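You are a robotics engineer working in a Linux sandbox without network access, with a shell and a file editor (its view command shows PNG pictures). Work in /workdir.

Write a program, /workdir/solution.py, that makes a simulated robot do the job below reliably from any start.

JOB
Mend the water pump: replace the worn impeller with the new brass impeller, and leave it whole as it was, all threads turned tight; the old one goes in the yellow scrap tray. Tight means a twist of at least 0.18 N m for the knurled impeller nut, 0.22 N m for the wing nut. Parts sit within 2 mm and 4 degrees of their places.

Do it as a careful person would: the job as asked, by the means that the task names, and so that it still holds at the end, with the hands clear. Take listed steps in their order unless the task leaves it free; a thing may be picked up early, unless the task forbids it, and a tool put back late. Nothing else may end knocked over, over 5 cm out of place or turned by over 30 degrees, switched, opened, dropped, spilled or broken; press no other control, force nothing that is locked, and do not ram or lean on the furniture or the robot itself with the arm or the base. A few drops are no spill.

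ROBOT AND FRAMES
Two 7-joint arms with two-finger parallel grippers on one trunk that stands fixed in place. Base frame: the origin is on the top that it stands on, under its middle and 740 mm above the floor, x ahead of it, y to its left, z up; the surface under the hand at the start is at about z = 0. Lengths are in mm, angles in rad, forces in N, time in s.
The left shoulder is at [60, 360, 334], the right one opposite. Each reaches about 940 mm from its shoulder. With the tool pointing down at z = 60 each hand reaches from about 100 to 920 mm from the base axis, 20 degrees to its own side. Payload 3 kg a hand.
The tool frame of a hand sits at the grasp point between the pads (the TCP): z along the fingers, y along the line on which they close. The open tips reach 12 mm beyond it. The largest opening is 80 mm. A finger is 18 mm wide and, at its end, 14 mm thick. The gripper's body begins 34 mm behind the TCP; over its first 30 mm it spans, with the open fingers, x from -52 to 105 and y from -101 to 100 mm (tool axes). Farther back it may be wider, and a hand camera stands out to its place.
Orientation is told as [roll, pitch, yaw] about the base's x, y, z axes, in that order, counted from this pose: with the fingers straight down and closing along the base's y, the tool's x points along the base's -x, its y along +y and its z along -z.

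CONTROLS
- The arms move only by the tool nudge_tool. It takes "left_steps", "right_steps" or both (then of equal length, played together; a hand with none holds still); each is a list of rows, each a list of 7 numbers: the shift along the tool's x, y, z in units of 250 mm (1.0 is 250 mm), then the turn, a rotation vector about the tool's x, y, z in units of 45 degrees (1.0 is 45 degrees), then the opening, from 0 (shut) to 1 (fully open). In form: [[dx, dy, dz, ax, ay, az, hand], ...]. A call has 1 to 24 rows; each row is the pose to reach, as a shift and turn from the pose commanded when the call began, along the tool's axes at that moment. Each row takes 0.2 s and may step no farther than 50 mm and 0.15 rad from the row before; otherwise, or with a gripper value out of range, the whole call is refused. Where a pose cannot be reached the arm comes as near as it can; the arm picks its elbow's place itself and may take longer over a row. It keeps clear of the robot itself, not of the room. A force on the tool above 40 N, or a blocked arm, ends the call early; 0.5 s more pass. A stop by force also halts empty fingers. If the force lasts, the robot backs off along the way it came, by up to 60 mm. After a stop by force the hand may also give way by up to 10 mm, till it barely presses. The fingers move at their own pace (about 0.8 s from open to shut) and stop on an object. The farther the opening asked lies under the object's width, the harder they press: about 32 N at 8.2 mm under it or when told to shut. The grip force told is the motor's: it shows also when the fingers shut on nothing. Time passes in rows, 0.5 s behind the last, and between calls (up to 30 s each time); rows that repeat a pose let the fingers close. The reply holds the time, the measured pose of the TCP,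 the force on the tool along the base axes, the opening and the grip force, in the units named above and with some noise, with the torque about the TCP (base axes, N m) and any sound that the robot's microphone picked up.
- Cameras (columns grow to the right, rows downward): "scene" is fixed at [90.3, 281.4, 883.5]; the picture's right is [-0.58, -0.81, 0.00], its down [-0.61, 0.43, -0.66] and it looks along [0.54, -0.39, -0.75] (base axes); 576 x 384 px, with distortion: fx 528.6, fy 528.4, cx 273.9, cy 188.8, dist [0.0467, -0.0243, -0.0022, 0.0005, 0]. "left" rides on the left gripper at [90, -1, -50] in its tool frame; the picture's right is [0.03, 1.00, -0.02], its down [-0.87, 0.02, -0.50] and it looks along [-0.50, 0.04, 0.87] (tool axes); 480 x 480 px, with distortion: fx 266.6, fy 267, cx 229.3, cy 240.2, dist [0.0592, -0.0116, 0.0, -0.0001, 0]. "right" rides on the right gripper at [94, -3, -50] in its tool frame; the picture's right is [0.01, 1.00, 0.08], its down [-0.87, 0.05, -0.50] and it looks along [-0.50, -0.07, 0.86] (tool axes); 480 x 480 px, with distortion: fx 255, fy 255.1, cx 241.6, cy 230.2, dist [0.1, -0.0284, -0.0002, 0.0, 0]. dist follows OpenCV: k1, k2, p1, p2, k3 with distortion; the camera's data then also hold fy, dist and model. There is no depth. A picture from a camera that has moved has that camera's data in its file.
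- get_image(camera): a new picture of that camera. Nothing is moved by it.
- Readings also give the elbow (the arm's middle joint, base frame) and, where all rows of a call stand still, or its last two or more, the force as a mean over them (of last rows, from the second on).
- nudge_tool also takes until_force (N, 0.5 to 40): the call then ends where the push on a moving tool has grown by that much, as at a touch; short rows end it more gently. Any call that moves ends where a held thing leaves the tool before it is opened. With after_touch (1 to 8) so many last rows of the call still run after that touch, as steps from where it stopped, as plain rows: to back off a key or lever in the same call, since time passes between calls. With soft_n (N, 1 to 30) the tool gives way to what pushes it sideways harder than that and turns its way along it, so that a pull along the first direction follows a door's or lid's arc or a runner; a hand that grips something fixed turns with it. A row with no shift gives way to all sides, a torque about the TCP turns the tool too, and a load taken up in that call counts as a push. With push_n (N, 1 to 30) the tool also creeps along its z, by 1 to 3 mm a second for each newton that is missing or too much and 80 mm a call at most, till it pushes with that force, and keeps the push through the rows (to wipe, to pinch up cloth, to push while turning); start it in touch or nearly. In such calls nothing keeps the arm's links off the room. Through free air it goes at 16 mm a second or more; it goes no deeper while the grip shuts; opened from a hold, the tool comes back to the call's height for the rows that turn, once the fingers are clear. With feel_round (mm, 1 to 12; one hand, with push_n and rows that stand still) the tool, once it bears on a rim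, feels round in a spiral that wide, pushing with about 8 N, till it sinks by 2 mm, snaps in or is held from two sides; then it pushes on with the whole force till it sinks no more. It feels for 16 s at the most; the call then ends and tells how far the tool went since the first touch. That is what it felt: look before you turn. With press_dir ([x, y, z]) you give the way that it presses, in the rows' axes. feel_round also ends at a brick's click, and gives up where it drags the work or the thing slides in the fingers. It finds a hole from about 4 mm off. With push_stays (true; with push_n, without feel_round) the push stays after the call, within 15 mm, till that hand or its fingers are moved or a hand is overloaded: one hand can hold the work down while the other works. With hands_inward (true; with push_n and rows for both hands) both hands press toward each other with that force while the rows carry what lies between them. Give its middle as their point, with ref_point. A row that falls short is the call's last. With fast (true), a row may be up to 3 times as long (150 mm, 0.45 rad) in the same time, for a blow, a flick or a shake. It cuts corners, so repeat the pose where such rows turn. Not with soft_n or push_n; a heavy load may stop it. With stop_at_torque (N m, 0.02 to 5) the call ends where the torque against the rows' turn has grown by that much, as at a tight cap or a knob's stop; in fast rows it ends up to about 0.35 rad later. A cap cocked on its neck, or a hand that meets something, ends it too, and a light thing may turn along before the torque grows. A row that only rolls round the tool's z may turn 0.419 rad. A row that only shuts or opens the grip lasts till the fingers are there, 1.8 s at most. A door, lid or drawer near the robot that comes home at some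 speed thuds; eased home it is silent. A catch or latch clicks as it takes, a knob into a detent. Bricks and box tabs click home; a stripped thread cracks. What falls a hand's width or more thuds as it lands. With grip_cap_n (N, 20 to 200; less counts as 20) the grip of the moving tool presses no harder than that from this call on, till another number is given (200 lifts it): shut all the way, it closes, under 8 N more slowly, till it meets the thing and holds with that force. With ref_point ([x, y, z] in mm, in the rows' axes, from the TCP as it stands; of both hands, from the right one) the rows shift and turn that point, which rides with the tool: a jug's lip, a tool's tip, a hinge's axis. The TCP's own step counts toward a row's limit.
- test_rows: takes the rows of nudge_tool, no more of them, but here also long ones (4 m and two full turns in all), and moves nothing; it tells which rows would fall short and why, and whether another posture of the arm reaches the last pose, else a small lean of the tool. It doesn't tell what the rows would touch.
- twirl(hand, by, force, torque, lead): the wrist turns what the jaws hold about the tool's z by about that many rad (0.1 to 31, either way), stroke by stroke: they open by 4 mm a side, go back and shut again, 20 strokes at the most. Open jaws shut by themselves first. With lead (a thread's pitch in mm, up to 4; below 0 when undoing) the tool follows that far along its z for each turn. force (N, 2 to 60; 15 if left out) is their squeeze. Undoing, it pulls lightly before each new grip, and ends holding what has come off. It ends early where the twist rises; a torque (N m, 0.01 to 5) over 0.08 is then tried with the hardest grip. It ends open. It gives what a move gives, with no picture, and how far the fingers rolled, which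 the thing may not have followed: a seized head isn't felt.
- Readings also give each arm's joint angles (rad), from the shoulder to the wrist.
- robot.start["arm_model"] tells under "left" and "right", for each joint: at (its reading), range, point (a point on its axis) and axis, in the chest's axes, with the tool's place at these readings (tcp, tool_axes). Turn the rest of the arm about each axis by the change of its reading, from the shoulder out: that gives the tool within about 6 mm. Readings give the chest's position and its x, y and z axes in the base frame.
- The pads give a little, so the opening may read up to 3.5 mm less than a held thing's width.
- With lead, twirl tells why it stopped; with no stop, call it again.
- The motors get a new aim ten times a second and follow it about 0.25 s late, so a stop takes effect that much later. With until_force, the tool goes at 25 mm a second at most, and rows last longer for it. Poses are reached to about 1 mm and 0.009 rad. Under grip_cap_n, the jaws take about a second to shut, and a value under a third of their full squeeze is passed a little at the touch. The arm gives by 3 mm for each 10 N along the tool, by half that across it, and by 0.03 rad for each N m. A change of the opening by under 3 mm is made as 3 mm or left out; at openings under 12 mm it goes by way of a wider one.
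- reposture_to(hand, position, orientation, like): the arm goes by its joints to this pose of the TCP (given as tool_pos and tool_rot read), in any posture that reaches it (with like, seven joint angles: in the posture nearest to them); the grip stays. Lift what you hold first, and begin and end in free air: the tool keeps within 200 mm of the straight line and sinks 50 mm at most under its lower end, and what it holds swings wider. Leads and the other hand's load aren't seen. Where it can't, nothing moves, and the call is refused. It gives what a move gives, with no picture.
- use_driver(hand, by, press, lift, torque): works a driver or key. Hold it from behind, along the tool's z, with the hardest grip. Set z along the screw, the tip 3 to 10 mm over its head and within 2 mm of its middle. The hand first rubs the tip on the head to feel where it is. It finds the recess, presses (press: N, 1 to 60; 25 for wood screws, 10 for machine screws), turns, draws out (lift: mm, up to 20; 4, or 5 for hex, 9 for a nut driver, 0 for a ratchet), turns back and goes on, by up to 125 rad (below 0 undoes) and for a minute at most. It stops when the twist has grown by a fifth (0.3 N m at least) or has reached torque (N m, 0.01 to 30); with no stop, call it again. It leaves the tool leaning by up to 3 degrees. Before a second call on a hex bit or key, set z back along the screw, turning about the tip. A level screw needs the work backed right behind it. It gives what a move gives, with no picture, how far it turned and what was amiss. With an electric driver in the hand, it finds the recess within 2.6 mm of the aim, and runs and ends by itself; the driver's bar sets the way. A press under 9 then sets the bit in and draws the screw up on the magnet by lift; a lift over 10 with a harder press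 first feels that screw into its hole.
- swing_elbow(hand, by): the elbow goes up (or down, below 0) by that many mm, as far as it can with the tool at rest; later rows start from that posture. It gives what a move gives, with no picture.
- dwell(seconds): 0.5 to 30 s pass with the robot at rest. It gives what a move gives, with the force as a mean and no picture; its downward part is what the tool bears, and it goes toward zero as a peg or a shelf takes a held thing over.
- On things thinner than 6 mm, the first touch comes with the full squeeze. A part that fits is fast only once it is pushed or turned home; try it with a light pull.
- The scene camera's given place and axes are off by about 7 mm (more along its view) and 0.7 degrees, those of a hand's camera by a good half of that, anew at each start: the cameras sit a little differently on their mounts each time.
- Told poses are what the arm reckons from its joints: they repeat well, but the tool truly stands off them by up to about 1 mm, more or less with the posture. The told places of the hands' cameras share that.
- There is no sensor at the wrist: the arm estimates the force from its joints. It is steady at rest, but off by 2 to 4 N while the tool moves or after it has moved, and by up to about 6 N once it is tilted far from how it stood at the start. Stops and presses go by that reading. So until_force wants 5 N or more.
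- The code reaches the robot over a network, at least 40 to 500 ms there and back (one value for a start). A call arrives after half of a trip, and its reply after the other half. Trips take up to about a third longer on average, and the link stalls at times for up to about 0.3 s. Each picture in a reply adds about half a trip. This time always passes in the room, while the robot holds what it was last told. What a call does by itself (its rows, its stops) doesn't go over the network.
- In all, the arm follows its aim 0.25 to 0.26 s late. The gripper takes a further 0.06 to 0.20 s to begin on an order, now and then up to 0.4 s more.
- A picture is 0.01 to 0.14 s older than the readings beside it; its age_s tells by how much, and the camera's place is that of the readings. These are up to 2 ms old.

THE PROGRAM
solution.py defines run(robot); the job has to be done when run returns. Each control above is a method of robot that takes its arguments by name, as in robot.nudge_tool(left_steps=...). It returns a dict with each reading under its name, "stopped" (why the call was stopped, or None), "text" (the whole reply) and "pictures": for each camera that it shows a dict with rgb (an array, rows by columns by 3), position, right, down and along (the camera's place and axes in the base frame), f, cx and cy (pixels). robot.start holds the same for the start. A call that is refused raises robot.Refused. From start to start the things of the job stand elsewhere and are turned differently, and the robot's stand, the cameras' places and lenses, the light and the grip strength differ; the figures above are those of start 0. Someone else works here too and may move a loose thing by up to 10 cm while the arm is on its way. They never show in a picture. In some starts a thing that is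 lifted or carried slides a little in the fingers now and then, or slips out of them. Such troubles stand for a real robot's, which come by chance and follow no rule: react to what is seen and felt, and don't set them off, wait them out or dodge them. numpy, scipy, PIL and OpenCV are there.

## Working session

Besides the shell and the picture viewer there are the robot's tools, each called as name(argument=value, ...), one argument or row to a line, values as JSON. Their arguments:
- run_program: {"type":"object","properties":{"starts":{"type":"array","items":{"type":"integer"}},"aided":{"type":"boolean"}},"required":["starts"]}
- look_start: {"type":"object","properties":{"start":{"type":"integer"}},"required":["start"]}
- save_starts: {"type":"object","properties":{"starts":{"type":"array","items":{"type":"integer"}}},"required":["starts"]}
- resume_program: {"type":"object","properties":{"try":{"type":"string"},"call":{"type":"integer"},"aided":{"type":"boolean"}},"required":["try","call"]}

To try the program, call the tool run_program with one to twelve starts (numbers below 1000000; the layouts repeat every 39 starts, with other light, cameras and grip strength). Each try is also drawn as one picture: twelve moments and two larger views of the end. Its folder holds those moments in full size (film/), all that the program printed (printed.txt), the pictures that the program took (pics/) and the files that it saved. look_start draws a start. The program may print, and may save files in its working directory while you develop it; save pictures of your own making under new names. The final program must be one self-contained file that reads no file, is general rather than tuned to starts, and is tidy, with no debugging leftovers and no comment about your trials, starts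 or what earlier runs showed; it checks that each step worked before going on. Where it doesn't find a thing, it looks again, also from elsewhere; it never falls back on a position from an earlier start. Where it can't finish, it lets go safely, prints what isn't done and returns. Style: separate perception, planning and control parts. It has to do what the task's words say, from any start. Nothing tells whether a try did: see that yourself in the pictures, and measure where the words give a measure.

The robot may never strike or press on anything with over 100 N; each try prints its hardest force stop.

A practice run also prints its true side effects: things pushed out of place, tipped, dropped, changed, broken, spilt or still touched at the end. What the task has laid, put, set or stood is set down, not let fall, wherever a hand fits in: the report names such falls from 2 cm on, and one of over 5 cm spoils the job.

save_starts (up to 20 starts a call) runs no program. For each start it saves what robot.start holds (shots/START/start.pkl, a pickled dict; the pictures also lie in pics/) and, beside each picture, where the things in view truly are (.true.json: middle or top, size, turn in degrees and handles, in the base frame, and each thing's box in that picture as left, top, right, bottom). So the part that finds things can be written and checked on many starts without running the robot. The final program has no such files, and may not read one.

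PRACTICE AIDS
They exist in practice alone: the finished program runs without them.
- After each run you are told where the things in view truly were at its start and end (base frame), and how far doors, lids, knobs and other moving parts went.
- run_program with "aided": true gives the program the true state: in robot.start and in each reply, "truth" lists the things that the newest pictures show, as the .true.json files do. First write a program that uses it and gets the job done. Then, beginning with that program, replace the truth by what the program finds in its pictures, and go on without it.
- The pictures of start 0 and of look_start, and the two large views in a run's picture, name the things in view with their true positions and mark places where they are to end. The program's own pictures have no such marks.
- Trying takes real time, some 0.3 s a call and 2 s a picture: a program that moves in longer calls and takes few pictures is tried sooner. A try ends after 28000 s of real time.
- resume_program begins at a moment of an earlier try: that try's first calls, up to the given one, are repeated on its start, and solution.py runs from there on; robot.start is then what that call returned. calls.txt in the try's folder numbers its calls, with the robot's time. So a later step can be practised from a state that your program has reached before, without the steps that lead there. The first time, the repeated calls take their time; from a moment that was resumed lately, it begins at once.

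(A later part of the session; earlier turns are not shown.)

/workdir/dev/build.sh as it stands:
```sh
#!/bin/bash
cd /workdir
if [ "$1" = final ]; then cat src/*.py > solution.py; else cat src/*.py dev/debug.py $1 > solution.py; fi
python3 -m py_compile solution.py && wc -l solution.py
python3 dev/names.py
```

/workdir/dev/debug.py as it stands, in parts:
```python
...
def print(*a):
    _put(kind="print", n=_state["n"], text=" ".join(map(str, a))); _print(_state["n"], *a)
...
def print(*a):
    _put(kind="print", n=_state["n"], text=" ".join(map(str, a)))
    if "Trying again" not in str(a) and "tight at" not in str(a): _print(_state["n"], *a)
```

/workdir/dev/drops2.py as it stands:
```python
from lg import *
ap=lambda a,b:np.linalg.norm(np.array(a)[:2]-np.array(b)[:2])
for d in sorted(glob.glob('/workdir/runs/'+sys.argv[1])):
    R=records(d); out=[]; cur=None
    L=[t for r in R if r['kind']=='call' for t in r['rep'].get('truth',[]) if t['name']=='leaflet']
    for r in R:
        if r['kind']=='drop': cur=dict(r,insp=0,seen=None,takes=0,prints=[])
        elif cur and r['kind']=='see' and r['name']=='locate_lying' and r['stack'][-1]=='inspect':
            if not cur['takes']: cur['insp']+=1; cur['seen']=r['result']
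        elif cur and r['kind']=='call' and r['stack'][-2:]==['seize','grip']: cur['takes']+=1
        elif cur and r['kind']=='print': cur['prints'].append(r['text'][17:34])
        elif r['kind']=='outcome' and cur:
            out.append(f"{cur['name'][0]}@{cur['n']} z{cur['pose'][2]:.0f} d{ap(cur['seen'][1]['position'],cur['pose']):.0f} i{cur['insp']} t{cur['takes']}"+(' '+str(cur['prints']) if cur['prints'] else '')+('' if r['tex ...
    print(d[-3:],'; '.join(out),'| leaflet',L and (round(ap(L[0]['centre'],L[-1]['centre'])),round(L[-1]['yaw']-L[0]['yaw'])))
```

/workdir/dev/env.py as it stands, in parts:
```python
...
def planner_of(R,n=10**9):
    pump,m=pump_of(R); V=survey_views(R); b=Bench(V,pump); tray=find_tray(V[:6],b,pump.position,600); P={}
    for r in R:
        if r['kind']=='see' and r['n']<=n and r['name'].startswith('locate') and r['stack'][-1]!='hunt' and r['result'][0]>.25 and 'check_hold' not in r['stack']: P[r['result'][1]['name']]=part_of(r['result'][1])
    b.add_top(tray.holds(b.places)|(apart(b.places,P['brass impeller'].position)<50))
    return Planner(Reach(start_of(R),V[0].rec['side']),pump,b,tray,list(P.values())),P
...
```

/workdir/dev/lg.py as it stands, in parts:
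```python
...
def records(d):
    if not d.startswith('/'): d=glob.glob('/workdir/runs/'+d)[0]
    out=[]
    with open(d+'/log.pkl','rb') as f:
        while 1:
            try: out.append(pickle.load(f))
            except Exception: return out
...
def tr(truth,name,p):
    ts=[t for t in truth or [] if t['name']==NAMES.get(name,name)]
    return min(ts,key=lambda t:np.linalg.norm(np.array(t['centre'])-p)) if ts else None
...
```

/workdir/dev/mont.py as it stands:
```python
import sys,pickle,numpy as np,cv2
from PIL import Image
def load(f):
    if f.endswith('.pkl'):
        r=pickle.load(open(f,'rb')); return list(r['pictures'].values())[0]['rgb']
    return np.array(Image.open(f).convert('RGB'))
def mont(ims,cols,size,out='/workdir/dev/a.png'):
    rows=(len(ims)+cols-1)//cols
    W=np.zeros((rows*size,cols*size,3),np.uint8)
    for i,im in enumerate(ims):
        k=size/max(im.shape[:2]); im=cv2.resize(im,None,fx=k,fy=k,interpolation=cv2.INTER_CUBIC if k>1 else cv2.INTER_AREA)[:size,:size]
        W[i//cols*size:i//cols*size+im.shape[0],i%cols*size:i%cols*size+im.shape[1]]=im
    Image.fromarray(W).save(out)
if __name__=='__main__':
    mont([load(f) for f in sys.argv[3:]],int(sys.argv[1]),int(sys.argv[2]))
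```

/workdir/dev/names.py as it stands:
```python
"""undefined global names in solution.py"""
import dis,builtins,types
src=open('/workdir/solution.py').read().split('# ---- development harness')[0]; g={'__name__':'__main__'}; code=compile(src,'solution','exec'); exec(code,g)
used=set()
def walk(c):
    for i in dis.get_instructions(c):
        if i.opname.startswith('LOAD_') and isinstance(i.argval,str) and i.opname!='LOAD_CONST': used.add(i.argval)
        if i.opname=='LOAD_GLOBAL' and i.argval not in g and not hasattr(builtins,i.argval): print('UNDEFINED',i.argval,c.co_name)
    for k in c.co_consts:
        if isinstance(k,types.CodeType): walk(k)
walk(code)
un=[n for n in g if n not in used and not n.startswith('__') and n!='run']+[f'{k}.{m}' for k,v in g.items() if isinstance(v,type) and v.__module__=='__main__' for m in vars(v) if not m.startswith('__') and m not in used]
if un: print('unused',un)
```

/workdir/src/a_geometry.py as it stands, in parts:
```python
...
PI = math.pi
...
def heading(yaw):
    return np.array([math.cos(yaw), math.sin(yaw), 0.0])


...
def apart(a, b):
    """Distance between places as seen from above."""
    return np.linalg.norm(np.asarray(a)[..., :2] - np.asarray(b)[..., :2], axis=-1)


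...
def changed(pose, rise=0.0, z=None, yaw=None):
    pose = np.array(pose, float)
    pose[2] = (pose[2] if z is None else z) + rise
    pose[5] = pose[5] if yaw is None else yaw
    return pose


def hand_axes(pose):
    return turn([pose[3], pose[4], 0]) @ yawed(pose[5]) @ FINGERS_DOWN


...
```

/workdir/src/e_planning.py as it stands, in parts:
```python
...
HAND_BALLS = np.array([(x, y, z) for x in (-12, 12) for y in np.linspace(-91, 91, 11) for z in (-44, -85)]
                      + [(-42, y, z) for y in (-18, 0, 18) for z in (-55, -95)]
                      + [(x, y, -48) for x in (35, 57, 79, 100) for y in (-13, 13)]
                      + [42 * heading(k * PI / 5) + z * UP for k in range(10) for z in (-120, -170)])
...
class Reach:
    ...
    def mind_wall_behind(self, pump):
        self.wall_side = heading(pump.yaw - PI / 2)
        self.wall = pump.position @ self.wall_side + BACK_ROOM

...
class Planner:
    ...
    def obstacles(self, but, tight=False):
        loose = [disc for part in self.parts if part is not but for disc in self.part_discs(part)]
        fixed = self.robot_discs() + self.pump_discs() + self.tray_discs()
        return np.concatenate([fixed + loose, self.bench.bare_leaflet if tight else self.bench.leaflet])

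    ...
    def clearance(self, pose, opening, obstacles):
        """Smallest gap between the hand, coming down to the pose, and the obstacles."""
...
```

```bash
cd /workdir/dev; ./build.sh final; python drops2.py '062*' | cut -c1-420; python lg.py 062_start208 395 470 | cut -c1-230 | grep -v ' PIC '; python - <<'E'
from lg import *
for d in sorted(glob.glob('/workdir/runs/062*')):
    R=records(d); o=[]
    for i,r in enumerate(R):
        if r['kind']=='drop':
            for q in R[i:]:
                if q['kind']=='call' and q['name']=='get_image':
                    t=tr(q['rep']['truth'],r['name'],r['target'])
                    if t: o.append((int(np.linalg.norm((t['centre']-r['target'])[:2])),t['tilt'])); break
    print(d[-3:],o,[r['n'] for r in R if r['kind']=='call' and 'leant' in r['rep'].get('text','')])
E
```

```text
2124 solution.py
208  | leaflet (0, 0)
209 s@244 z48 d43 i1 t1 | leaflet (0, 0)
213 s@277 z42 d50 i1 t1; s@385 z44 d2 i1 t1; s@481 z42 d44 i1 t1 | leaflet (0, 0)
221 s@296 z39 d3 i1 t1; k@642 z40 d61 i1 t1; k@766 z37 d58 i1 t2 ['the part slipped '] | leaflet (0, 0)
224 s@260 z50 d59 i1 t1; s@346 z48 d32 i1 t1; s@410 z51 d1 i1 t1; s@480 z43 d459 i33 t1 | leaflet (6, -1)
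225 s@275 z48 d55 i1 t1; s@362 z41 d66 i1 t1 | leaflet (0, 0)
227 s@234 z43 d6 i1 t1 ['the arm met somet']; s@321 z39 d48 i1 t1; f@411 z41 d86 i1 t1; f@489 z42 d3 i1 t1; k@717 z34 d58 i1 t1 | leaflet (0, 0)
235 s@248 z32 d253 i19 t1; f@529 z32 d46 i1 t1; f@614 z41 d42 i1 t1; f@699 z41 d51 i1 t1 | leaflet (0, 0)
395 t797 let_go/unload_twist/grip [ 681.3 -152.8  183.6] 0.002 0.002 -2.929 F[ 2. -0.  1.] Mz-0.04 w35.8 g0 nut [681.0, -153.0, 177.0] y12.0 t0 
396 t798 spin/engage/travel [ 681.  -152.9  235.3] 0.002 0.004 -2.930 F[ 2. -0. -0.] Mz-0.07 w35.8 g0 nut [681.0, -153.0, 177.0] y12.0 t0 
397 t805 cross/swing_to/reposture [ 681.4 -152.9  235. ] -0.002 0.000 -1.143 F[2. 0. 0.] Mz-0.09 w35.8 g0 nut [681.0, -153.0, 177.0] y12.0 t0 
398 t807 spin/engage/travel [ 681.5 -153.   205.4] -0.002 0.000 -1.143 F[1. 0. 0.] Mz0.1 w35.8 g0 nut [681.0, -153.0, 177.0] y12.0 t0 
399 t808 spin/engage/settle [ 681.5 -153.5  191.9] -0.002 0.000 -1.143 F[2. 0. 0.] Mz0.06 w35.8 g0 nut [681.0, -153.0, 177.0] y12.0 t0 
400 t809 spin/engage/settle [ 681.9 -153.2  187.7] -0.002 0.000 -1.143 F[1. 0. 0.] Mz0.0 w35.8 g0 nut [681.0, -153.0, 177.0] y12.0 t0 
401 t810 spin/engage/settle [ 680.6 -152.7  184.6] -0.002 0.000 -1.143 F[ 2. -0. -0.] Mz0.02 w35.8 g0 nut [681.0, -153.0, 177.0] y12.0 t0 
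402 t811 unscrew/spin/grip [ 680.6 -152.7  184.6] -0.002 0.000 -1.143 F[ 2. -0. -0.] Mz0.01 w25.2 g43 nut [681.0, -153.0, 177.0] y12.0 t0 
403 t814 park/unscrew/spin [ 681.6 -152.9  184.8] -0.002 0.005 -2.918 F[ 5. -1.  1.] Mz-0.05 w24.2 g42 nut [681.0, -153.0, 177.0] y-100.0 t0 
404 t815 let_go/unload_twist/grip [ 680.4 -152.6  185. ] -0.002 0.005 -2.927 F[ 2. -1.  0.] Mz-0.09 w35.2 g0 nut [681.0, -153.0, 177.0] y-100.0 t0 
405 t816 let_go/unload_twist/grip [ 680.4 -152.7  184.9] -0.002 0.005 -2.927 F[ 2. -1.  0.] Mz-0.09 w35.2 g0  
406 t817 see_on_pump/look/travel [ 680.7 -153.5  236. ] -0.002 0.005 -2.927 F[2. 0. 0.] Mz-0.04 w35.2 g0  
407 t819 cross/swing_to/reposture [ 681.4 -153.   235.6] 0.004 -0.002 2.405 F[ 1. -0. -0.] Mz-0.01 w35.2 g0  
409 t824 cross/swing_to/reposture [ 681.  -153.   235.4] 0.002 -0.001 -0.196 F[ 1. -1. -0.] Mz0.02 w35.2 g0  
410 t824 look/travel/cross [ 681.  -152.9  235.3] 0.002 -0.001 -0.194 F[ 1. -1. -0.] Mz0.01 w35.2 g0  
411 SEE see_on_pump on_seat knurled nut 0.72 [ 681.2 -153.1  165.7] rise 6.9 err [ 0.2 -0.1 -0. ] dyaw -78.3 tilt 0/0
412 t845 take/reach_to/travel [ 681.  -152.9  235.3] 0.002 -0.001 -0.194 F[ 1. -1. -0.] Mz0.02 w40.2 g0  
413 t848 cross/swing_to/reposture [ 681.4 -153.4  235.1] 0.005 0.000 1.078 F[0. 0. 1.] Mz0.06 w40.2 g0  
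414 t849 reach_to/travel/cross [ 681.1 -153.4  235.4] 0.000 0.119 1.077 F[ 1. -1. -0.] Mz-0.09 w40.2 g0  
415 t850 take/reach_to/travel [ 681.2 -153.1  209.2] 0.000 0.119 1.079 F[ 2. -0.  1.] Mz0.1 w40.2 g0  
416 t852 park/take/settle [ 681.3 -153.   190.9] 0.000 0.119 1.079 F[1. 0. 0.] Mz-0.07 w40.2 g0  
417 t853 park/take/settle [ 681.3 -152.8  186.3] 0.000 0.119 1.079 F[ 2. -1.  1.] Mz-0.14 w40.2 g0  
418 t854 park/take/settle [ 681.2 -153.5  182.5] 0.000 0.119 1.079 F[ 2. -1.  1.] Mz-0.11 w40.2 g0  
419 t854 take/seize/grip [ 681.2 -153.6  182.4] 0.000 0.119 1.079 F[ 2. -1.  1.] Mz-0.11 w24.2 g43  
420 t856 park/take/seize [ 680.8 -153.4  190.2] 0.000 0.119 1.079 F[ 1. -1. -0.] Mz-0.12 w24.2 g43 HELD [-1.1  0.   5.1] tilt 0 
421 t857 pursue/park/take [ 680.5 -153.7  202.2] 0.000 0.119 1.079 F[ 2. -0. -1.] Mz-0.1 w24.2 g43 HELD [-1.6 -0.1  6.1] tilt 0 
422 t859 carry/reach_to/travel [ 680.8 -153.3  235.6] 0.000 0.119 1.079 F[ 2. -0. -1.] Mz0.01 w24.2 g42 HELD [-1.  -0.   5.5] tilt 0 
423 t860 cross/swing_to/reposture [ 680.4 -152.9  235.5] -0.028 0.115 0.871 F[ 2.  0. -0.] Mz-0.06 w24.2 g43 HELD [-0.9 -0.4  5.4] tilt 2 
424 t862 reach_to/travel/cross [ 541.1 -242.5  235.5] 0.000 0.122 0.789 F[ 2.  0. -1.] Mz-0.03 w24.2 g43 HELD [-0.2 -0.3  5.5] tilt 0 
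425 t872 carry/reach_to/travel [ 541.6 -243.6   25.9] 0.000 0.122 0.789 F[ 2. -1. -1.] Mz-0.07 w24.2 g43 HELD [-0.   0.1  5.9] tilt 0 
426 SEE check_hold in_hand knurled nut 0.51 [ 541.6 -243.4    8.6] rise -150.1 err [ 0.7  0.7 -0.1] dyaw -81.9 tilt 0/0
427 t873 set_down/carry/settle [ 541.2 -243.6   20.4] 0.000 0.121 0.789 F[ 2. -0.  0.] Mz0.04 w24.2 g42 HELD [-0.2 -0.1  5.4] tilt 0 
428 t874 set_down/carry/settle [ 541.7 -243.8   16.7] 0.000 0.121 0.789 F[ 0. -0. -0.] Mz0.06 w24.2 g43 HELD [-0.8 -0.4  5.6] tilt 0 
429 t874 set_down/carry/settle [ 541.3 -242.7   11.9] 0.000 0.122 0.789 F[ 2. -0. -1.] Mz0.04 w24.2 g43 HELD [-0.3  0.   5.9] tilt 0 
430 t876 park/set_down/lower [ 541.1 -243.3    6.8] 0.000 0.122 0.789 F[ 1. -1.  1.] Mz0.05 w24.2 g43 HELD [-0.8  0.3  5.7] tilt 0 stopped in row 6 (right hand): TOUCH
431 t878 set_down/release/grip [ 541.1 -243.2    6.7] 0.000 0.122 0.789 F[ 1. -1.  1.] Mz0.04 w36.2 g0  
432 t879 park/set_down/release [ 540.9 -243.3   31.8] 0.000 0.121 0.789 F[ 2.  1. -1.] Mz-0.05 w36.2 g0  
433 t881 find/see_on_bench/reach_to [ 541.1 -243.5   57.9] 0.003 0.114 0.789 F[ 2.  0. -0.] Mz-0.08 w40.2 g0  
434 t882 find/see_on_bench/grip [ 541.1 -243.6   57.8] 0.003 0.114 0.789 F[ 2.  0. -0.] Mz-0.08 w80.0 g0  
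435 SEE see_on_bench standing knurled nut 0.53 [ 540.9 -243.1   -9.9] rise -168.7 err [-0.1 -0.1  0.4] dyaw -81.9 tilt 0/0
436 t890 find/see_on_bench/reach_to [ 541.1 -243.5   58.7] 0.003 0.114 0.789 F[ 2. -0. -1.] Mz-0.14 w40.0 g0  
437 t891 find/see_on_bench/grip [ 541.1 -243.5   58.6] 0.003 0.114 0.789 F[ 2. -0. -1.] Mz-0.12 w80.0 g0  
438 SEE see_on_bench standing knurled nut 0.56 [ 541.  -243.1   -9.9] rise -168.7 err [ 0.  -0.1  0.4] dyaw -81.9 tilt 0/0
439 t894 pursue/take/reach_to [ 541.  -243.1   33.9] -0.002 0.077 0.783 F[ 1. -1.  1.] Mz-0.09 w40.0 g0  
440 t895 pursue/take/settle [ 541.  -243.1   14.8] -0.002 0.077 0.783 F[ 0. -1.  1.] Mz-0.03 w40.0 g0  
441 t896 pursue/take/settle [ 540.8 -243.1   10.7] -0.002 0.077 0.783 F[ 1. -1.  1.] Mz-0.01 w40.0 g0  
442 t897 pursue/take/settle [ 541.  -243.3    6.6] -0.002 0.077 0.783 F[ 1. -1.  0.] Mz-0.07 w40.0 g0  
443 t898 take/seize/grip [ 541.  -243.     6.7] 0.003 0.080 0.791 F[ 2. -0. -0.] Mz-0.07 w24.2 g43  
444 t900 pursue/take/seize [ 541.1 -242.8   15.3] 0.003 0.080 0.791 F[ 2.  1. -1.] Mz-0.09 w24.2 g43 HELD [-0.2 -0.1  5.3] tilt 0 
445 t902 pursue/reach_to/travel [ 540.9 -243.1  230.8] 0.003 0.079 0.791 F[ 2. -1. -0.] Mz-0.05 w0.0 g33 HELD [ -9.3 -57.2 227.6] tilt 148 heard: thud | stopped in row 10 (right hand): the held thing left the tool
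445 PRINT Trying again, as the part slipped out of the fingers.
446 t903 pursue/recover/grip [ 541.  -243.1  230.8] 0.003 0.080 0.791 F[ 2. -1. -0.] Mz-0.05 w0.0 g33 HELD [-19.3 -68.5 226.8] tilt 125 
447 t904 pursue/recover/grip [ 541.  -243.1  230.8] 0.003 0.080 0.791 F[ 2. -1. -0.] Mz-0.05 w12.0 g0  
448 t905 pursue/recover [ 540.8 -243.1  235.4] 0.003 0.080 0.791 F[ 1. -0. -0.] Mz-0.05 w12.0 g0  
449 t906 look_over/look/travel [ 540.8 -242.9  236.2] 0.003 0.080 0.791 F[ 1. -1. -0.] Mz-0.04 w79.8 g0  
450 t910 cross/swing_to/reposture [ 527.8 -177.4  266. ] 0.002 0.002 -1.100 F[ 2. -0. -1.] Mz0.0 w79.8 g0  
452 t913 cross/swing_to/reposture [ 513.9 -213.2  265.2] -0.001 -0.002 0.367 F[ 3.  0. -0.] Mz-0.02 w79.8 g0  
454 t916 cross/swing_to/reposture [ 548.4 -230.5  265.7] 0.004 -0.002 1.838 F[ 1. -0. -0.] Mz0.01 w79.8 g0  
456 t919 cross/swing_to/reposture [ 569.6 -198.4  265.9] 0.000 -0.003 -2.980 F[ 1. -1.  0.] Mz-0.01 w79.8 g0  
457 SEE guess_lying lying knurled nut 0.31 [ 697.9 -163.   135.2] rise -23.5 err [111.8 133.5 140.2] dyaw 42.9 tilt 45/125
457 SEE guess_lying lying knurled nut 0.28 [ 689.7 -114.8  158.1] rise -0.7 err [100.6 166.5 146.8] dyaw 66.0 tilt 137/125
457 SEE guess_lying lying knurled nut 0.40 [ 681.6 -152.5  143.6] rise -15.2 err [ 92.5 136.3 151.9] dyaw 50.1 tilt 1/125
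457 SEE guess_lying lying knurled nut 0.29 [ 653.6 -175.8  141.5] rise -17.3 err [ 72.3 111.  146.5] dyaw -42.5 tilt 45/125
457 SEE guess_lying lying knurled nut 0.32 [ 696.4 -171.4  152.3] rise -6.4 err [102.1 122.7 140.7] dyaw -69.5 tilt 139/125
457 SEE guess_lying lying knurled nut 0.23 [ 648.  -126.8  156.3] rise -2.4 err [ 64.1 156.3 145.2] dyaw -76.4 tilt 136/125
457 SEE guess_lying lying knurled nut 0.30 [ 662.  -128.   141.1] rise -17.6 err [ 75.3 168.5 146.2] dyaw 44.5 tilt 44/125
457 SEE guess_lying lying knurled nut 0.28 [ 653.7 -176.2  141.3] rise -17.4 err [ 72.3 110.6 146.4] dyaw -42.6 tilt 45/125
457 SEE guess_lying lying knurled nut 0.31 [ 685.4 -195.7  156.5] rise -2.3 err [ 94.7 101.2 145.6] dyaw 76.7 tilt 134/125
457 SEE guess_lying lying knurled nut 0.55 [ 706.7 -107.2  145.5] rise -13.3 err [120.8 187.6 151.6] dyaw 39.6 tilt 36/125
457 SEE guess_lying lying knurled nut 0.55 [ 596.7 -283.3    9.6] rise -149.1 err [ 0.8 -0.3  0. ] dyaw 15.6 tilt 126/125
457 SEE guess_lying lying knurled nut 0.24 [ 308.  -104.4    8.5] rise -150.2 err [-276.8  176.5   -1.1] dyaw 89.2 tilt 126/125
457 SEE guess_lying lying knurled nut 0.27 [ 615.  -236.2   -4.7] rise -163.5 err [23.1 61.  -0.5] dyaw 88.1 tilt 50/125
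457 SEE guess_lying lying knurled nut 0.29 [657.1 -23.8  11.5] rise -147.3 err [ 66.  257.8   0.2] dyaw 49.6 tilt 137/125
457 SEE guess_lying lying knurled nut 0.25 [615.6 -75.7  -3.8] rise -162.5 err [ 19.3 209.2   0.7] dyaw 1.8 tilt 48/125
457 SEE guess_lying lying knurled nut 0.26 [ 509.6 -329.4    2. ] rise -156.7 err [-79.1 -51.7  -0.6] dyaw 66.2 tilt 88/125
457 SEE guess_lying lying knurled nut 0.40 [448.2 -87.   12.4] rise -146.3 err [-149.   204.5    2. ] dyaw -38.8 tilt 131/125
457 SEE guess_lying lying knurled nut 0.30 [ 442.3 -389.6    8.3] rise -150.5 err [-148.1 -109.1   -2. ] dyaw 45.5 tilt 130/125
457 SEE guess_lying lying knurled nut 0.31 [421.4  -3.5  -6.3] rise -165.1 err [-159.6  283.8   -1.5] dyaw -40.5 tilt 46/125
457 SEE guess_lying lying knurled nut 0.19 [ 663.2 -182.6    0.1] rise -158.6 err [65.2 99.6 -1.9] dyaw 12.1 tilt 85/125
458 t950 cross/swing_to/reposture [ 575.2 -287.7  250.4] -0.001 0.002 3.017 F[ 2.  0. -0.] Mz0.08 w79.8 g0  
460 t954 cross/swing_to/reposture [ 598.9 -277.2  245.2] 0.002 0.003 0.922 F[ 2.  0. -1.] Mz-0.05 w79.8 g0  
461 t957 look_round/reach_to/travel [ 598.3 -277.7  190.1] 0.002 0.003 0.922 F[ 2.  0. -0.] Mz0.02 w79.8 g0  
463 t958 look_round/reach_to/travel [ 598.8 -277.6  275.6] 0.000 0.001 0.922 F[ 2. -1. -1.] Mz0.01 w79.8 g0  
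464 t962 cross/swing_to/reposture [ 595.5 -303.   274.7] 0.000 -0.003 -1.181 F[1. 1. 0.] Mz-0.04 w79.8 g0  
465 t964 look_round/reach_to/travel [ 595.7 -303.1  190. ] 0.000 -0.002 -1.180 F[ 2. -0.  1.] Mz0.05 w79.8 g0  
466 SEE inspect standing knurled nut 0.40 [ 590.6 -289.3   -9.9] rise -168.6 err [ 1.6 -0.3 -1.6] dyaw 50.1 tilt 0/125
466 SEE inspect lying knurled nut 0.58 [ 596.7 -283.3   10. ] rise -148.8 err [ 0.9 -0.2  0.2] dyaw 15.9 tilt 127/125
467 t975 bring_out/reach_to/travel [ 594.9 -303.   275.9] 0.000 -0.003 -1.180 F[ 2. -1.  0.] Mz-0.09 w79.8 g0  
468 t978 cross/swing_to/reposture [ 584.  -265.3  275. ] 0.000 -0.022 0.715 F[ 2.  0. -0.] Mz-0.08 w79.8 g0  
469 t988 bring_out/reach_to/travel [ 584.5 -264.8   37.3] 0.000 -0.023 0.714 F[ 3. -0.  0.] Mz0.11 w79.8 g0  
470 t993 pursue/bring_out/lower [ 584.5 -265.1    3.3] -0.002 -0.023 0.716 F[2. 0. 0.] Mz0.04 w79.8 g0  
208 [] []
209 [(10, 0)] []
213 [(0, 0), (5, 0), (13, 0)] []
221 [(6, 0), (6, 0), (8, 0)] []
224 [(8, 0), (11, 0), (4, 0), (2, 0)] []
225 [(4, 0), (7, 0)] []
227 [(8, 0), (0, 0), (84, 0), (7, 0), (4, 0)] []
235 [(3, 0), (7, 0), (7, 0), (5, 0)] []
```

```bash
cd /workdir/dev; python lg.py 062_start208 470 500 | cut -c1-250 | grep -v ' PIC \|guess_lying'; python - <<'E'
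from lg import *
for d,a,b in(('062_start224',480,870),('062_start235',248,500)):
    R=records(d); T=[r for r in R if r['kind']=='drop' and r['n']==a][0]['target']; print(d,T)
    for r in R:
        if a<=r['n']<=b and r['kind']=='see' and r['name'].startswith('locate') and np.linalg.norm(r['result'][1]['position']-T)<35: print(' ',r['n'],r['stack'][-1],r['name'],round(r['result'][0],2),r['result'][1]['position'])
E
```

```text
470 t993 pursue/bring_out/lower [ 584.5 -265.1    3.3] -0.002 -0.023 0.716 F[2. 0. 0.] Mz0.04 w79.8 g0  
471 t995 bring_out/seize/grip [ 584.4 -265.2    3.2] 0.000 -0.023 0.716 F[2. 0. 0.] Mz0.04 w0.0 g34  
471 PRINT Trying again, as the fingers missed the knurled nut.
472 t996 pursue/recover/grip [ 584.4 -265.2    3.2] 0.000 -0.023 0.716 F[1. 0. 0.] Mz0.04 w12.0 g0  
473 t1000 pursue/recover [ 583.7 -265.4  236.2] 0.000 -0.022 0.714 F[ 3. -0. -0.] Mz0.08 w12.0 g0  
474 t1001 look_over/look/travel [ 583.8 -265.4  236. ] 0.000 -0.023 0.715 F[ 3. -0. -0.] Mz0.08 w80.0 g0  
475 t1005 cross/swing_to/reposture [ 584.2 -177.4  265.3] 0.002 -0.003 -1.131 F[ 1.  0. -0.] Mz0.01 w80.0 g0  
477 t1008 cross/swing_to/reposture [ 569.5 -212.9  265.3] 0.005 0.000 0.338 F[ 2.  1. -1.] Mz-0.03 w80.0 g0  
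479 t1011 cross/swing_to/reposture [ 602.9 -231.6  266. ] -0.002 0.000 1.807 F[ 1.  0. -1.] Mz0.0 w80.0 g0  
481 t1014 cross/swing_to/reposture [ 624.9 -199.4  265.3] 0.002 -0.003 -3.014 F[ 2. -0.  0.] Mz0.06 w80.0 g0  
483 t1043 look_round/reach_to/travel [ 625.1 -199.5  275. ] 0.002 -0.002 -3.018 F[ 2.  0. -0.] Mz-0.09 w80.0 g0  
484 t1045 cross/swing_to/reposture [ 558.5 -292.5  275.2] 0.002 0.000 3.012 F[ 1.  0. -0.] Mz0.07 w80.0 g0  
485 t1047 look_round/reach_to/travel [ 557.9 -293.3  239.7] 0.000 0.002 3.012 F[ 1. -0.  1.] Mz0.03 w80.0 g0  
487 t1048 look_round/reach_to/travel [ 557.5 -293.5  276.3] 0.000 0.002 3.012 F[ 2.  0. -1.] Mz-0.02 w80.0 g0  
488 t1052 cross/swing_to/reposture [ 582.  -283.4  275.4] -0.002 0.004 0.911 F[ 1. -1. -1.] Mz-0.02 w80.0 g0  
489 t1054 look_round/reach_to/travel [ 581.7 -283.3  224.2] -0.002 0.004 0.913 F[ 2.  0. -0.] Mz0.04 w80.0 g0  
491 t1056 look_round/reach_to/travel [ 581.3 -283.5  275.7] -0.002 0.004 0.913 F[ 2. -0. -0.] Mz-0.03 w80.0 g0  
492 t1059 cross/swing_to/reposture [ 577.6 -309.   275.4] 0.000 -0.002 -1.190 F[ 2.  1. -0.] Mz0.04 w80.0 g0  
493 t1061 look_round/reach_to/travel [ 578.1 -308.7  193.6] -0.002 -0.002 -1.189 F[ 2. -0. -1.] Mz0.04 w80.0 g0  
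494 SEE inspect standing knurled nut 0.55 [ 571.8 -295.3   -9.8] rise -168.5 err [-0.2 -0.3  0.5] dyaw 65.9 tilt 0/180
494 SEE inspect lying knurled nut 0.66 [ 572.2 -294.7   -4.1] rise -162.9 err [0.4 0.3 6.2] dyaw 65.9 tilt 1/180
495 t1072 bring_out/reach_to/travel [ 577.6 -308.9  275.6] 0.000 -0.002 -1.189 F[ 3. -0. -1.] Mz-0.02 w80.0 g0  
496 t1076 cross/swing_to/reposture [ 552.8 -285.4  275.5] 0.003 0.351 0.981 F[2. 0. 2.] Mz-0.05 w80.0 g0  
497 t1078 bring_out/reach_to/travel [ 553.1 -285.3   77.9] 0.002 0.351 0.977 F[2. 0. 2.] Mz0.03 w80.0 g0  
498 t1080 bring_out/reach_to/travel [ 552.3 -285.2   49.1] 0.002 0.347 0.977 F[2. 0. 0.] Mz-0.07 w80.0 g0  stopped in row 2 (right hand): TOUCH
498 PRINT Trying again, as the arm met something.
498 PRINT FAIL 1 479 -310 the arm met something
499 t1081 recover/grip [ 552.2 -285.3   49.2] 0.002 0.347 0.977 F[1. 0. 0.] Mz-0.07 w80.0 g0  
500 t1084 recover [ 552.4 -284.9  235.6] 0.003 0.349 0.979 F[ 2. -1.  0.] Mz-0.03 w80.0 g0  
062_start224 [ 557.  -354.    -0.8]Traceback (most recent call last):
  File "<stdin>", line 5, in <module>
KeyError: 'n'
```

```bash
cd /workdir/dev; python lg.py 062_start227 stop,print | grep -v "lower\|torque" | cut -c1-220; cat > t_208.py <<'E'
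from env import *
for d,a,b in(('062_start224',480,870),('062_start235',248,500)):
    R=records(d); T=[r for r in R if r['kind']=='drop' and r['n']==a][0]['target']; print(d,T)
    for r in R:
        if r['kind']=='see' and a<=r['n']<=b and r['name'].startswith('locate') and np.linalg.norm(r['result'][1]['position']-T)<35: print(' ',r['n'],r['stack'][-1],r['name'],round(r['result'][0],2),r['result'][1]['position'])
R=records('062_start208'); plan,P=planner_of(R,494); plan.reach.mind_wall_behind(plan.pump)
C={r['n']:r for r in R if r['kind']=='call'}; print(C[498]['rep']['text'][-500:]); print(C[498]['kw'])
t=[t for t in C[494]['rep']['truth'] if t['name']=='leaflet'][0]; print(t)
n=heading(np.radians(t['yaw'])+PI/2); n*=np.sign(n@plan.reach.wall_side); foot_=np.array(t['centre'])-n*t['size'][1]/2
pose=C[499]['pose']; print(pose); B=pose[:3]+HAND_BALLS@hand_axes(pose).T; dep=(B-foot_)@n; g=((B[:,2]-plan.bench.z)-1.43*dep)/1.745-10
print('true leaflet gap',g.min(),HAND_BALLS[g.argmin()],B[g.argmin()])
ob=plan.obstacles(P['knurled nut'],True); print(plan.clearance(pose,80,ob),plan.clearance(changed(pose,z=5),80,ob))
L=plan.bench.bare_leaflet; print(L[apart(L,B[g.argmin()])<16])
E
python t_208.py
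```

```text
280 t611 set_down/carry/settle [243.9 -99.9  17.6] 0.003 0.274 2.096 F[-0. -2.  1.] Mz-0.08 w15.1 g30 HELD [-3.   0.3  6. ] tilt 1 stopped in row 1 (right hand): TOUCH
280 PRINT Trying again, as the arm met something.
297 PRINT ok 0 180 -133
390 PRINT ok 0 273 -47
471 PRINT ok 0 472 -379
553 PRINT ok 0 472 -369
789 PRINT ok 1 352 -182
789 PRINT skip 379 -229
789 PRINT skip 389 -224
062_start224 [ 557.   -354.     -0.76]
  490 guess_lying locate_lying 0.39 [ 557.19 -353.45   -0.33]
  490 guess_lying locate_lying 0.25 [ 555.65 -333.19    9.36]
  501 inspect locate_standing 0.46 [ 558.66 -354.89   -0.69]
  501 inspect locate_lying 0.46 [ 558.8  -354.84   -0.46]
  535 guess_lying locate_lying 0.23 [ 557.65 -354.2     8.87]
  535 guess_lying locate_lying 0.32 [ 567.49 -339.95   19.98]
  535 guess_lying locate_lying 0.35 [ 562.93 -339.97   18.84]
062_start235 [ 580.   -190.     -9.78]
  258 guess_lying locate_lying 0.3 [ 581.91 -190.92   10.97]
  282 inspect locate_standing 0.33 [ 583.1  -189.03  -10.  ]
  282 inspect locate_lying 0.32 [ 582.24 -190.55    9.04]
  311 guess_lying locate_lying 0.51 [ 583.19 -189.04  -11.01]
  311 guess_lying locate_lying 0.21 [ 586.78 -190.86  -12.61]
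  345 guess_lying locate_lying 0.41 [ 583.27 -189.8   -11.61]
  345 guess_lying locate_lying 0.41 [ 583.27 -189.82  -11.61]
  368 guess_lying locate_lying 0.48 [ 583.59 -188.96  -10.87]
  368 guess_lying locate_lying 0.47 [ 583.59 -188.97  -10.87]
  368 guess_lying locate_lying 0.31 [ 582.68 -186.49    6.62]
ment: [0.04, 0.26, -0.07]
right_width: 80.0
right_finger_force: 0.0
right_joint angles: [0.223, 0.483, -0.019, 2.19, -0.34, 0.752, -0.489]
right_elbow: [275.1, -313.1, 575.9]
right joints allow a turn about the tool's z of: [3.491, -3.491]
chest position: [0.1, -0.1, 333.9]
chest axes: [[1.0, 0.0, 0.0], [0.0, 1.0, 0.0], [0.0, 0.0, 1.0]]
stopped in row 2 (right hand): the force on the tool changed by as much as was asked; the commanded pose now lies on the row's line, as far along as the tool got
{'right_steps': [[-0.0254565122737752, 2.515316369488691e-18, 0.06973842490187274, 0.0, 0.0, 0.0, 1.0], [-0.05091302454755041, 5.030632738977383e-18, 0.13947684980374547, 0.0, 0.0, 0.0, 1.0]], 'until_force': 14.0}
{'name': 'leaflet', 'centre': [606.0, -432.0, 134.0], 'size': [452.0, 207.0, 286.0], 'yaw': -179.0, 'tilt': 0, 'foot_top_z': [-9.0, 276.0]}
[ 552.3  -285.2    49.1    -0.29    0.2     0.98]
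true leaflet gap 45.577129964261644 [ 12. -91. -44.] [ 629.82 -333.17   94.39]
6.3793021861912464 6.3793021861912464
[[ 616.78 -335.13    0.      8.12]
 [ 626.77 -334.84    0.      8.12]
 [ 636.77 -334.54    0.      8.12]
 [ 627.07 -344.83    0.     26.12]
 [ 637.06 -344.53    0.     26.12]]
```

```bash
cd /workdir; ls; ls dev src; wc -l solution.py src/*.py; cat dev/build.sh
```

```text
__pycache__
dev
pics
runs
shots
solution.py
src
start0
dev:
a.png
bmap.py
build.sh
coff.py
debug.py
drops2.py
e1.py
ed.py
elb2.py
elbow.py
env.py
final_048.py
final_054.py
final_057.py
final_058.py
final_061.py
inside.py
inside_048.png
inside_050.png
inside_051.png
inside_052.png
inside_054.png
insp2.py
iyaw.py
jt.py
lg.py
lib0.py
mk.py
mont.py
names.py
ok.py
p0.py
prints.py
replay.py
scenes0.png
scenes1.png
scores.py
slips.py
slips2.py
src_044
src_046
src_048
src_054
src_058
src_060
src_061
stale.py
summ.py
t1.py
t2.py
t3.py
t_208.py
t_279.py
t_279b.py
t_289.py
t_b.py
t_bench.py
t_blob.py
t_coarse.py
t_get.py
t_get2.py
t_get3.py
t_ik.py
t_leaf.py
t_leaf2.py
t_meas.py
t_out.py
t_park.py
t_park2.py
t_park3.py
t_parts.py
t_pump.py
t_q.py
t_scene.py
t_spot.py
t_stray.py
t_table.py
t_tray.py
t_tray2.py
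t_tray3.py
t_tray4.py
t_tray5.py
t_tray6.py
t_wall.py
t_wall2.py
t_wall3.py
t_wall4.py
t_wing.py
tight.py
tight2.py
tight3.py
torq.py
vane.py
vane2.py
wall.py
x1.py
x_drop.py
x_drop2.py
x_move.py
x_rows.py
x_tight.py
x_tray.py
x_yaw.py

src:
a_geometry.py
b_shapes.py
c_vision.py
d_scene.py
e_planning.py
f_control.py
g_survey.py
h_hand.py
i_seek.py
j_nuts.py
k_job.py
  2124 solution.py
   103 src/a_geometry.py
   156 src/b_shapes.py
   157 src/c_vision.py
   430 src/d_scene.py
   478 src/e_planning.py
   180 src/f_control.py
    82 src/g_survey.py
   145 src/h_hand.py
   142 src/i_seek.py
   139 src/j_nuts.py
   112 src/k_job.py
  4248 total
#!/bin/bash
cd /workdir
if [ "$1" = final ]; then cat src/*.py > solution.py; else cat src/*.py dev/debug.py $1 > solution.py; fi
python3 -m py_compile solution.py && wc -l solution.py
python3 dev/names.py
```

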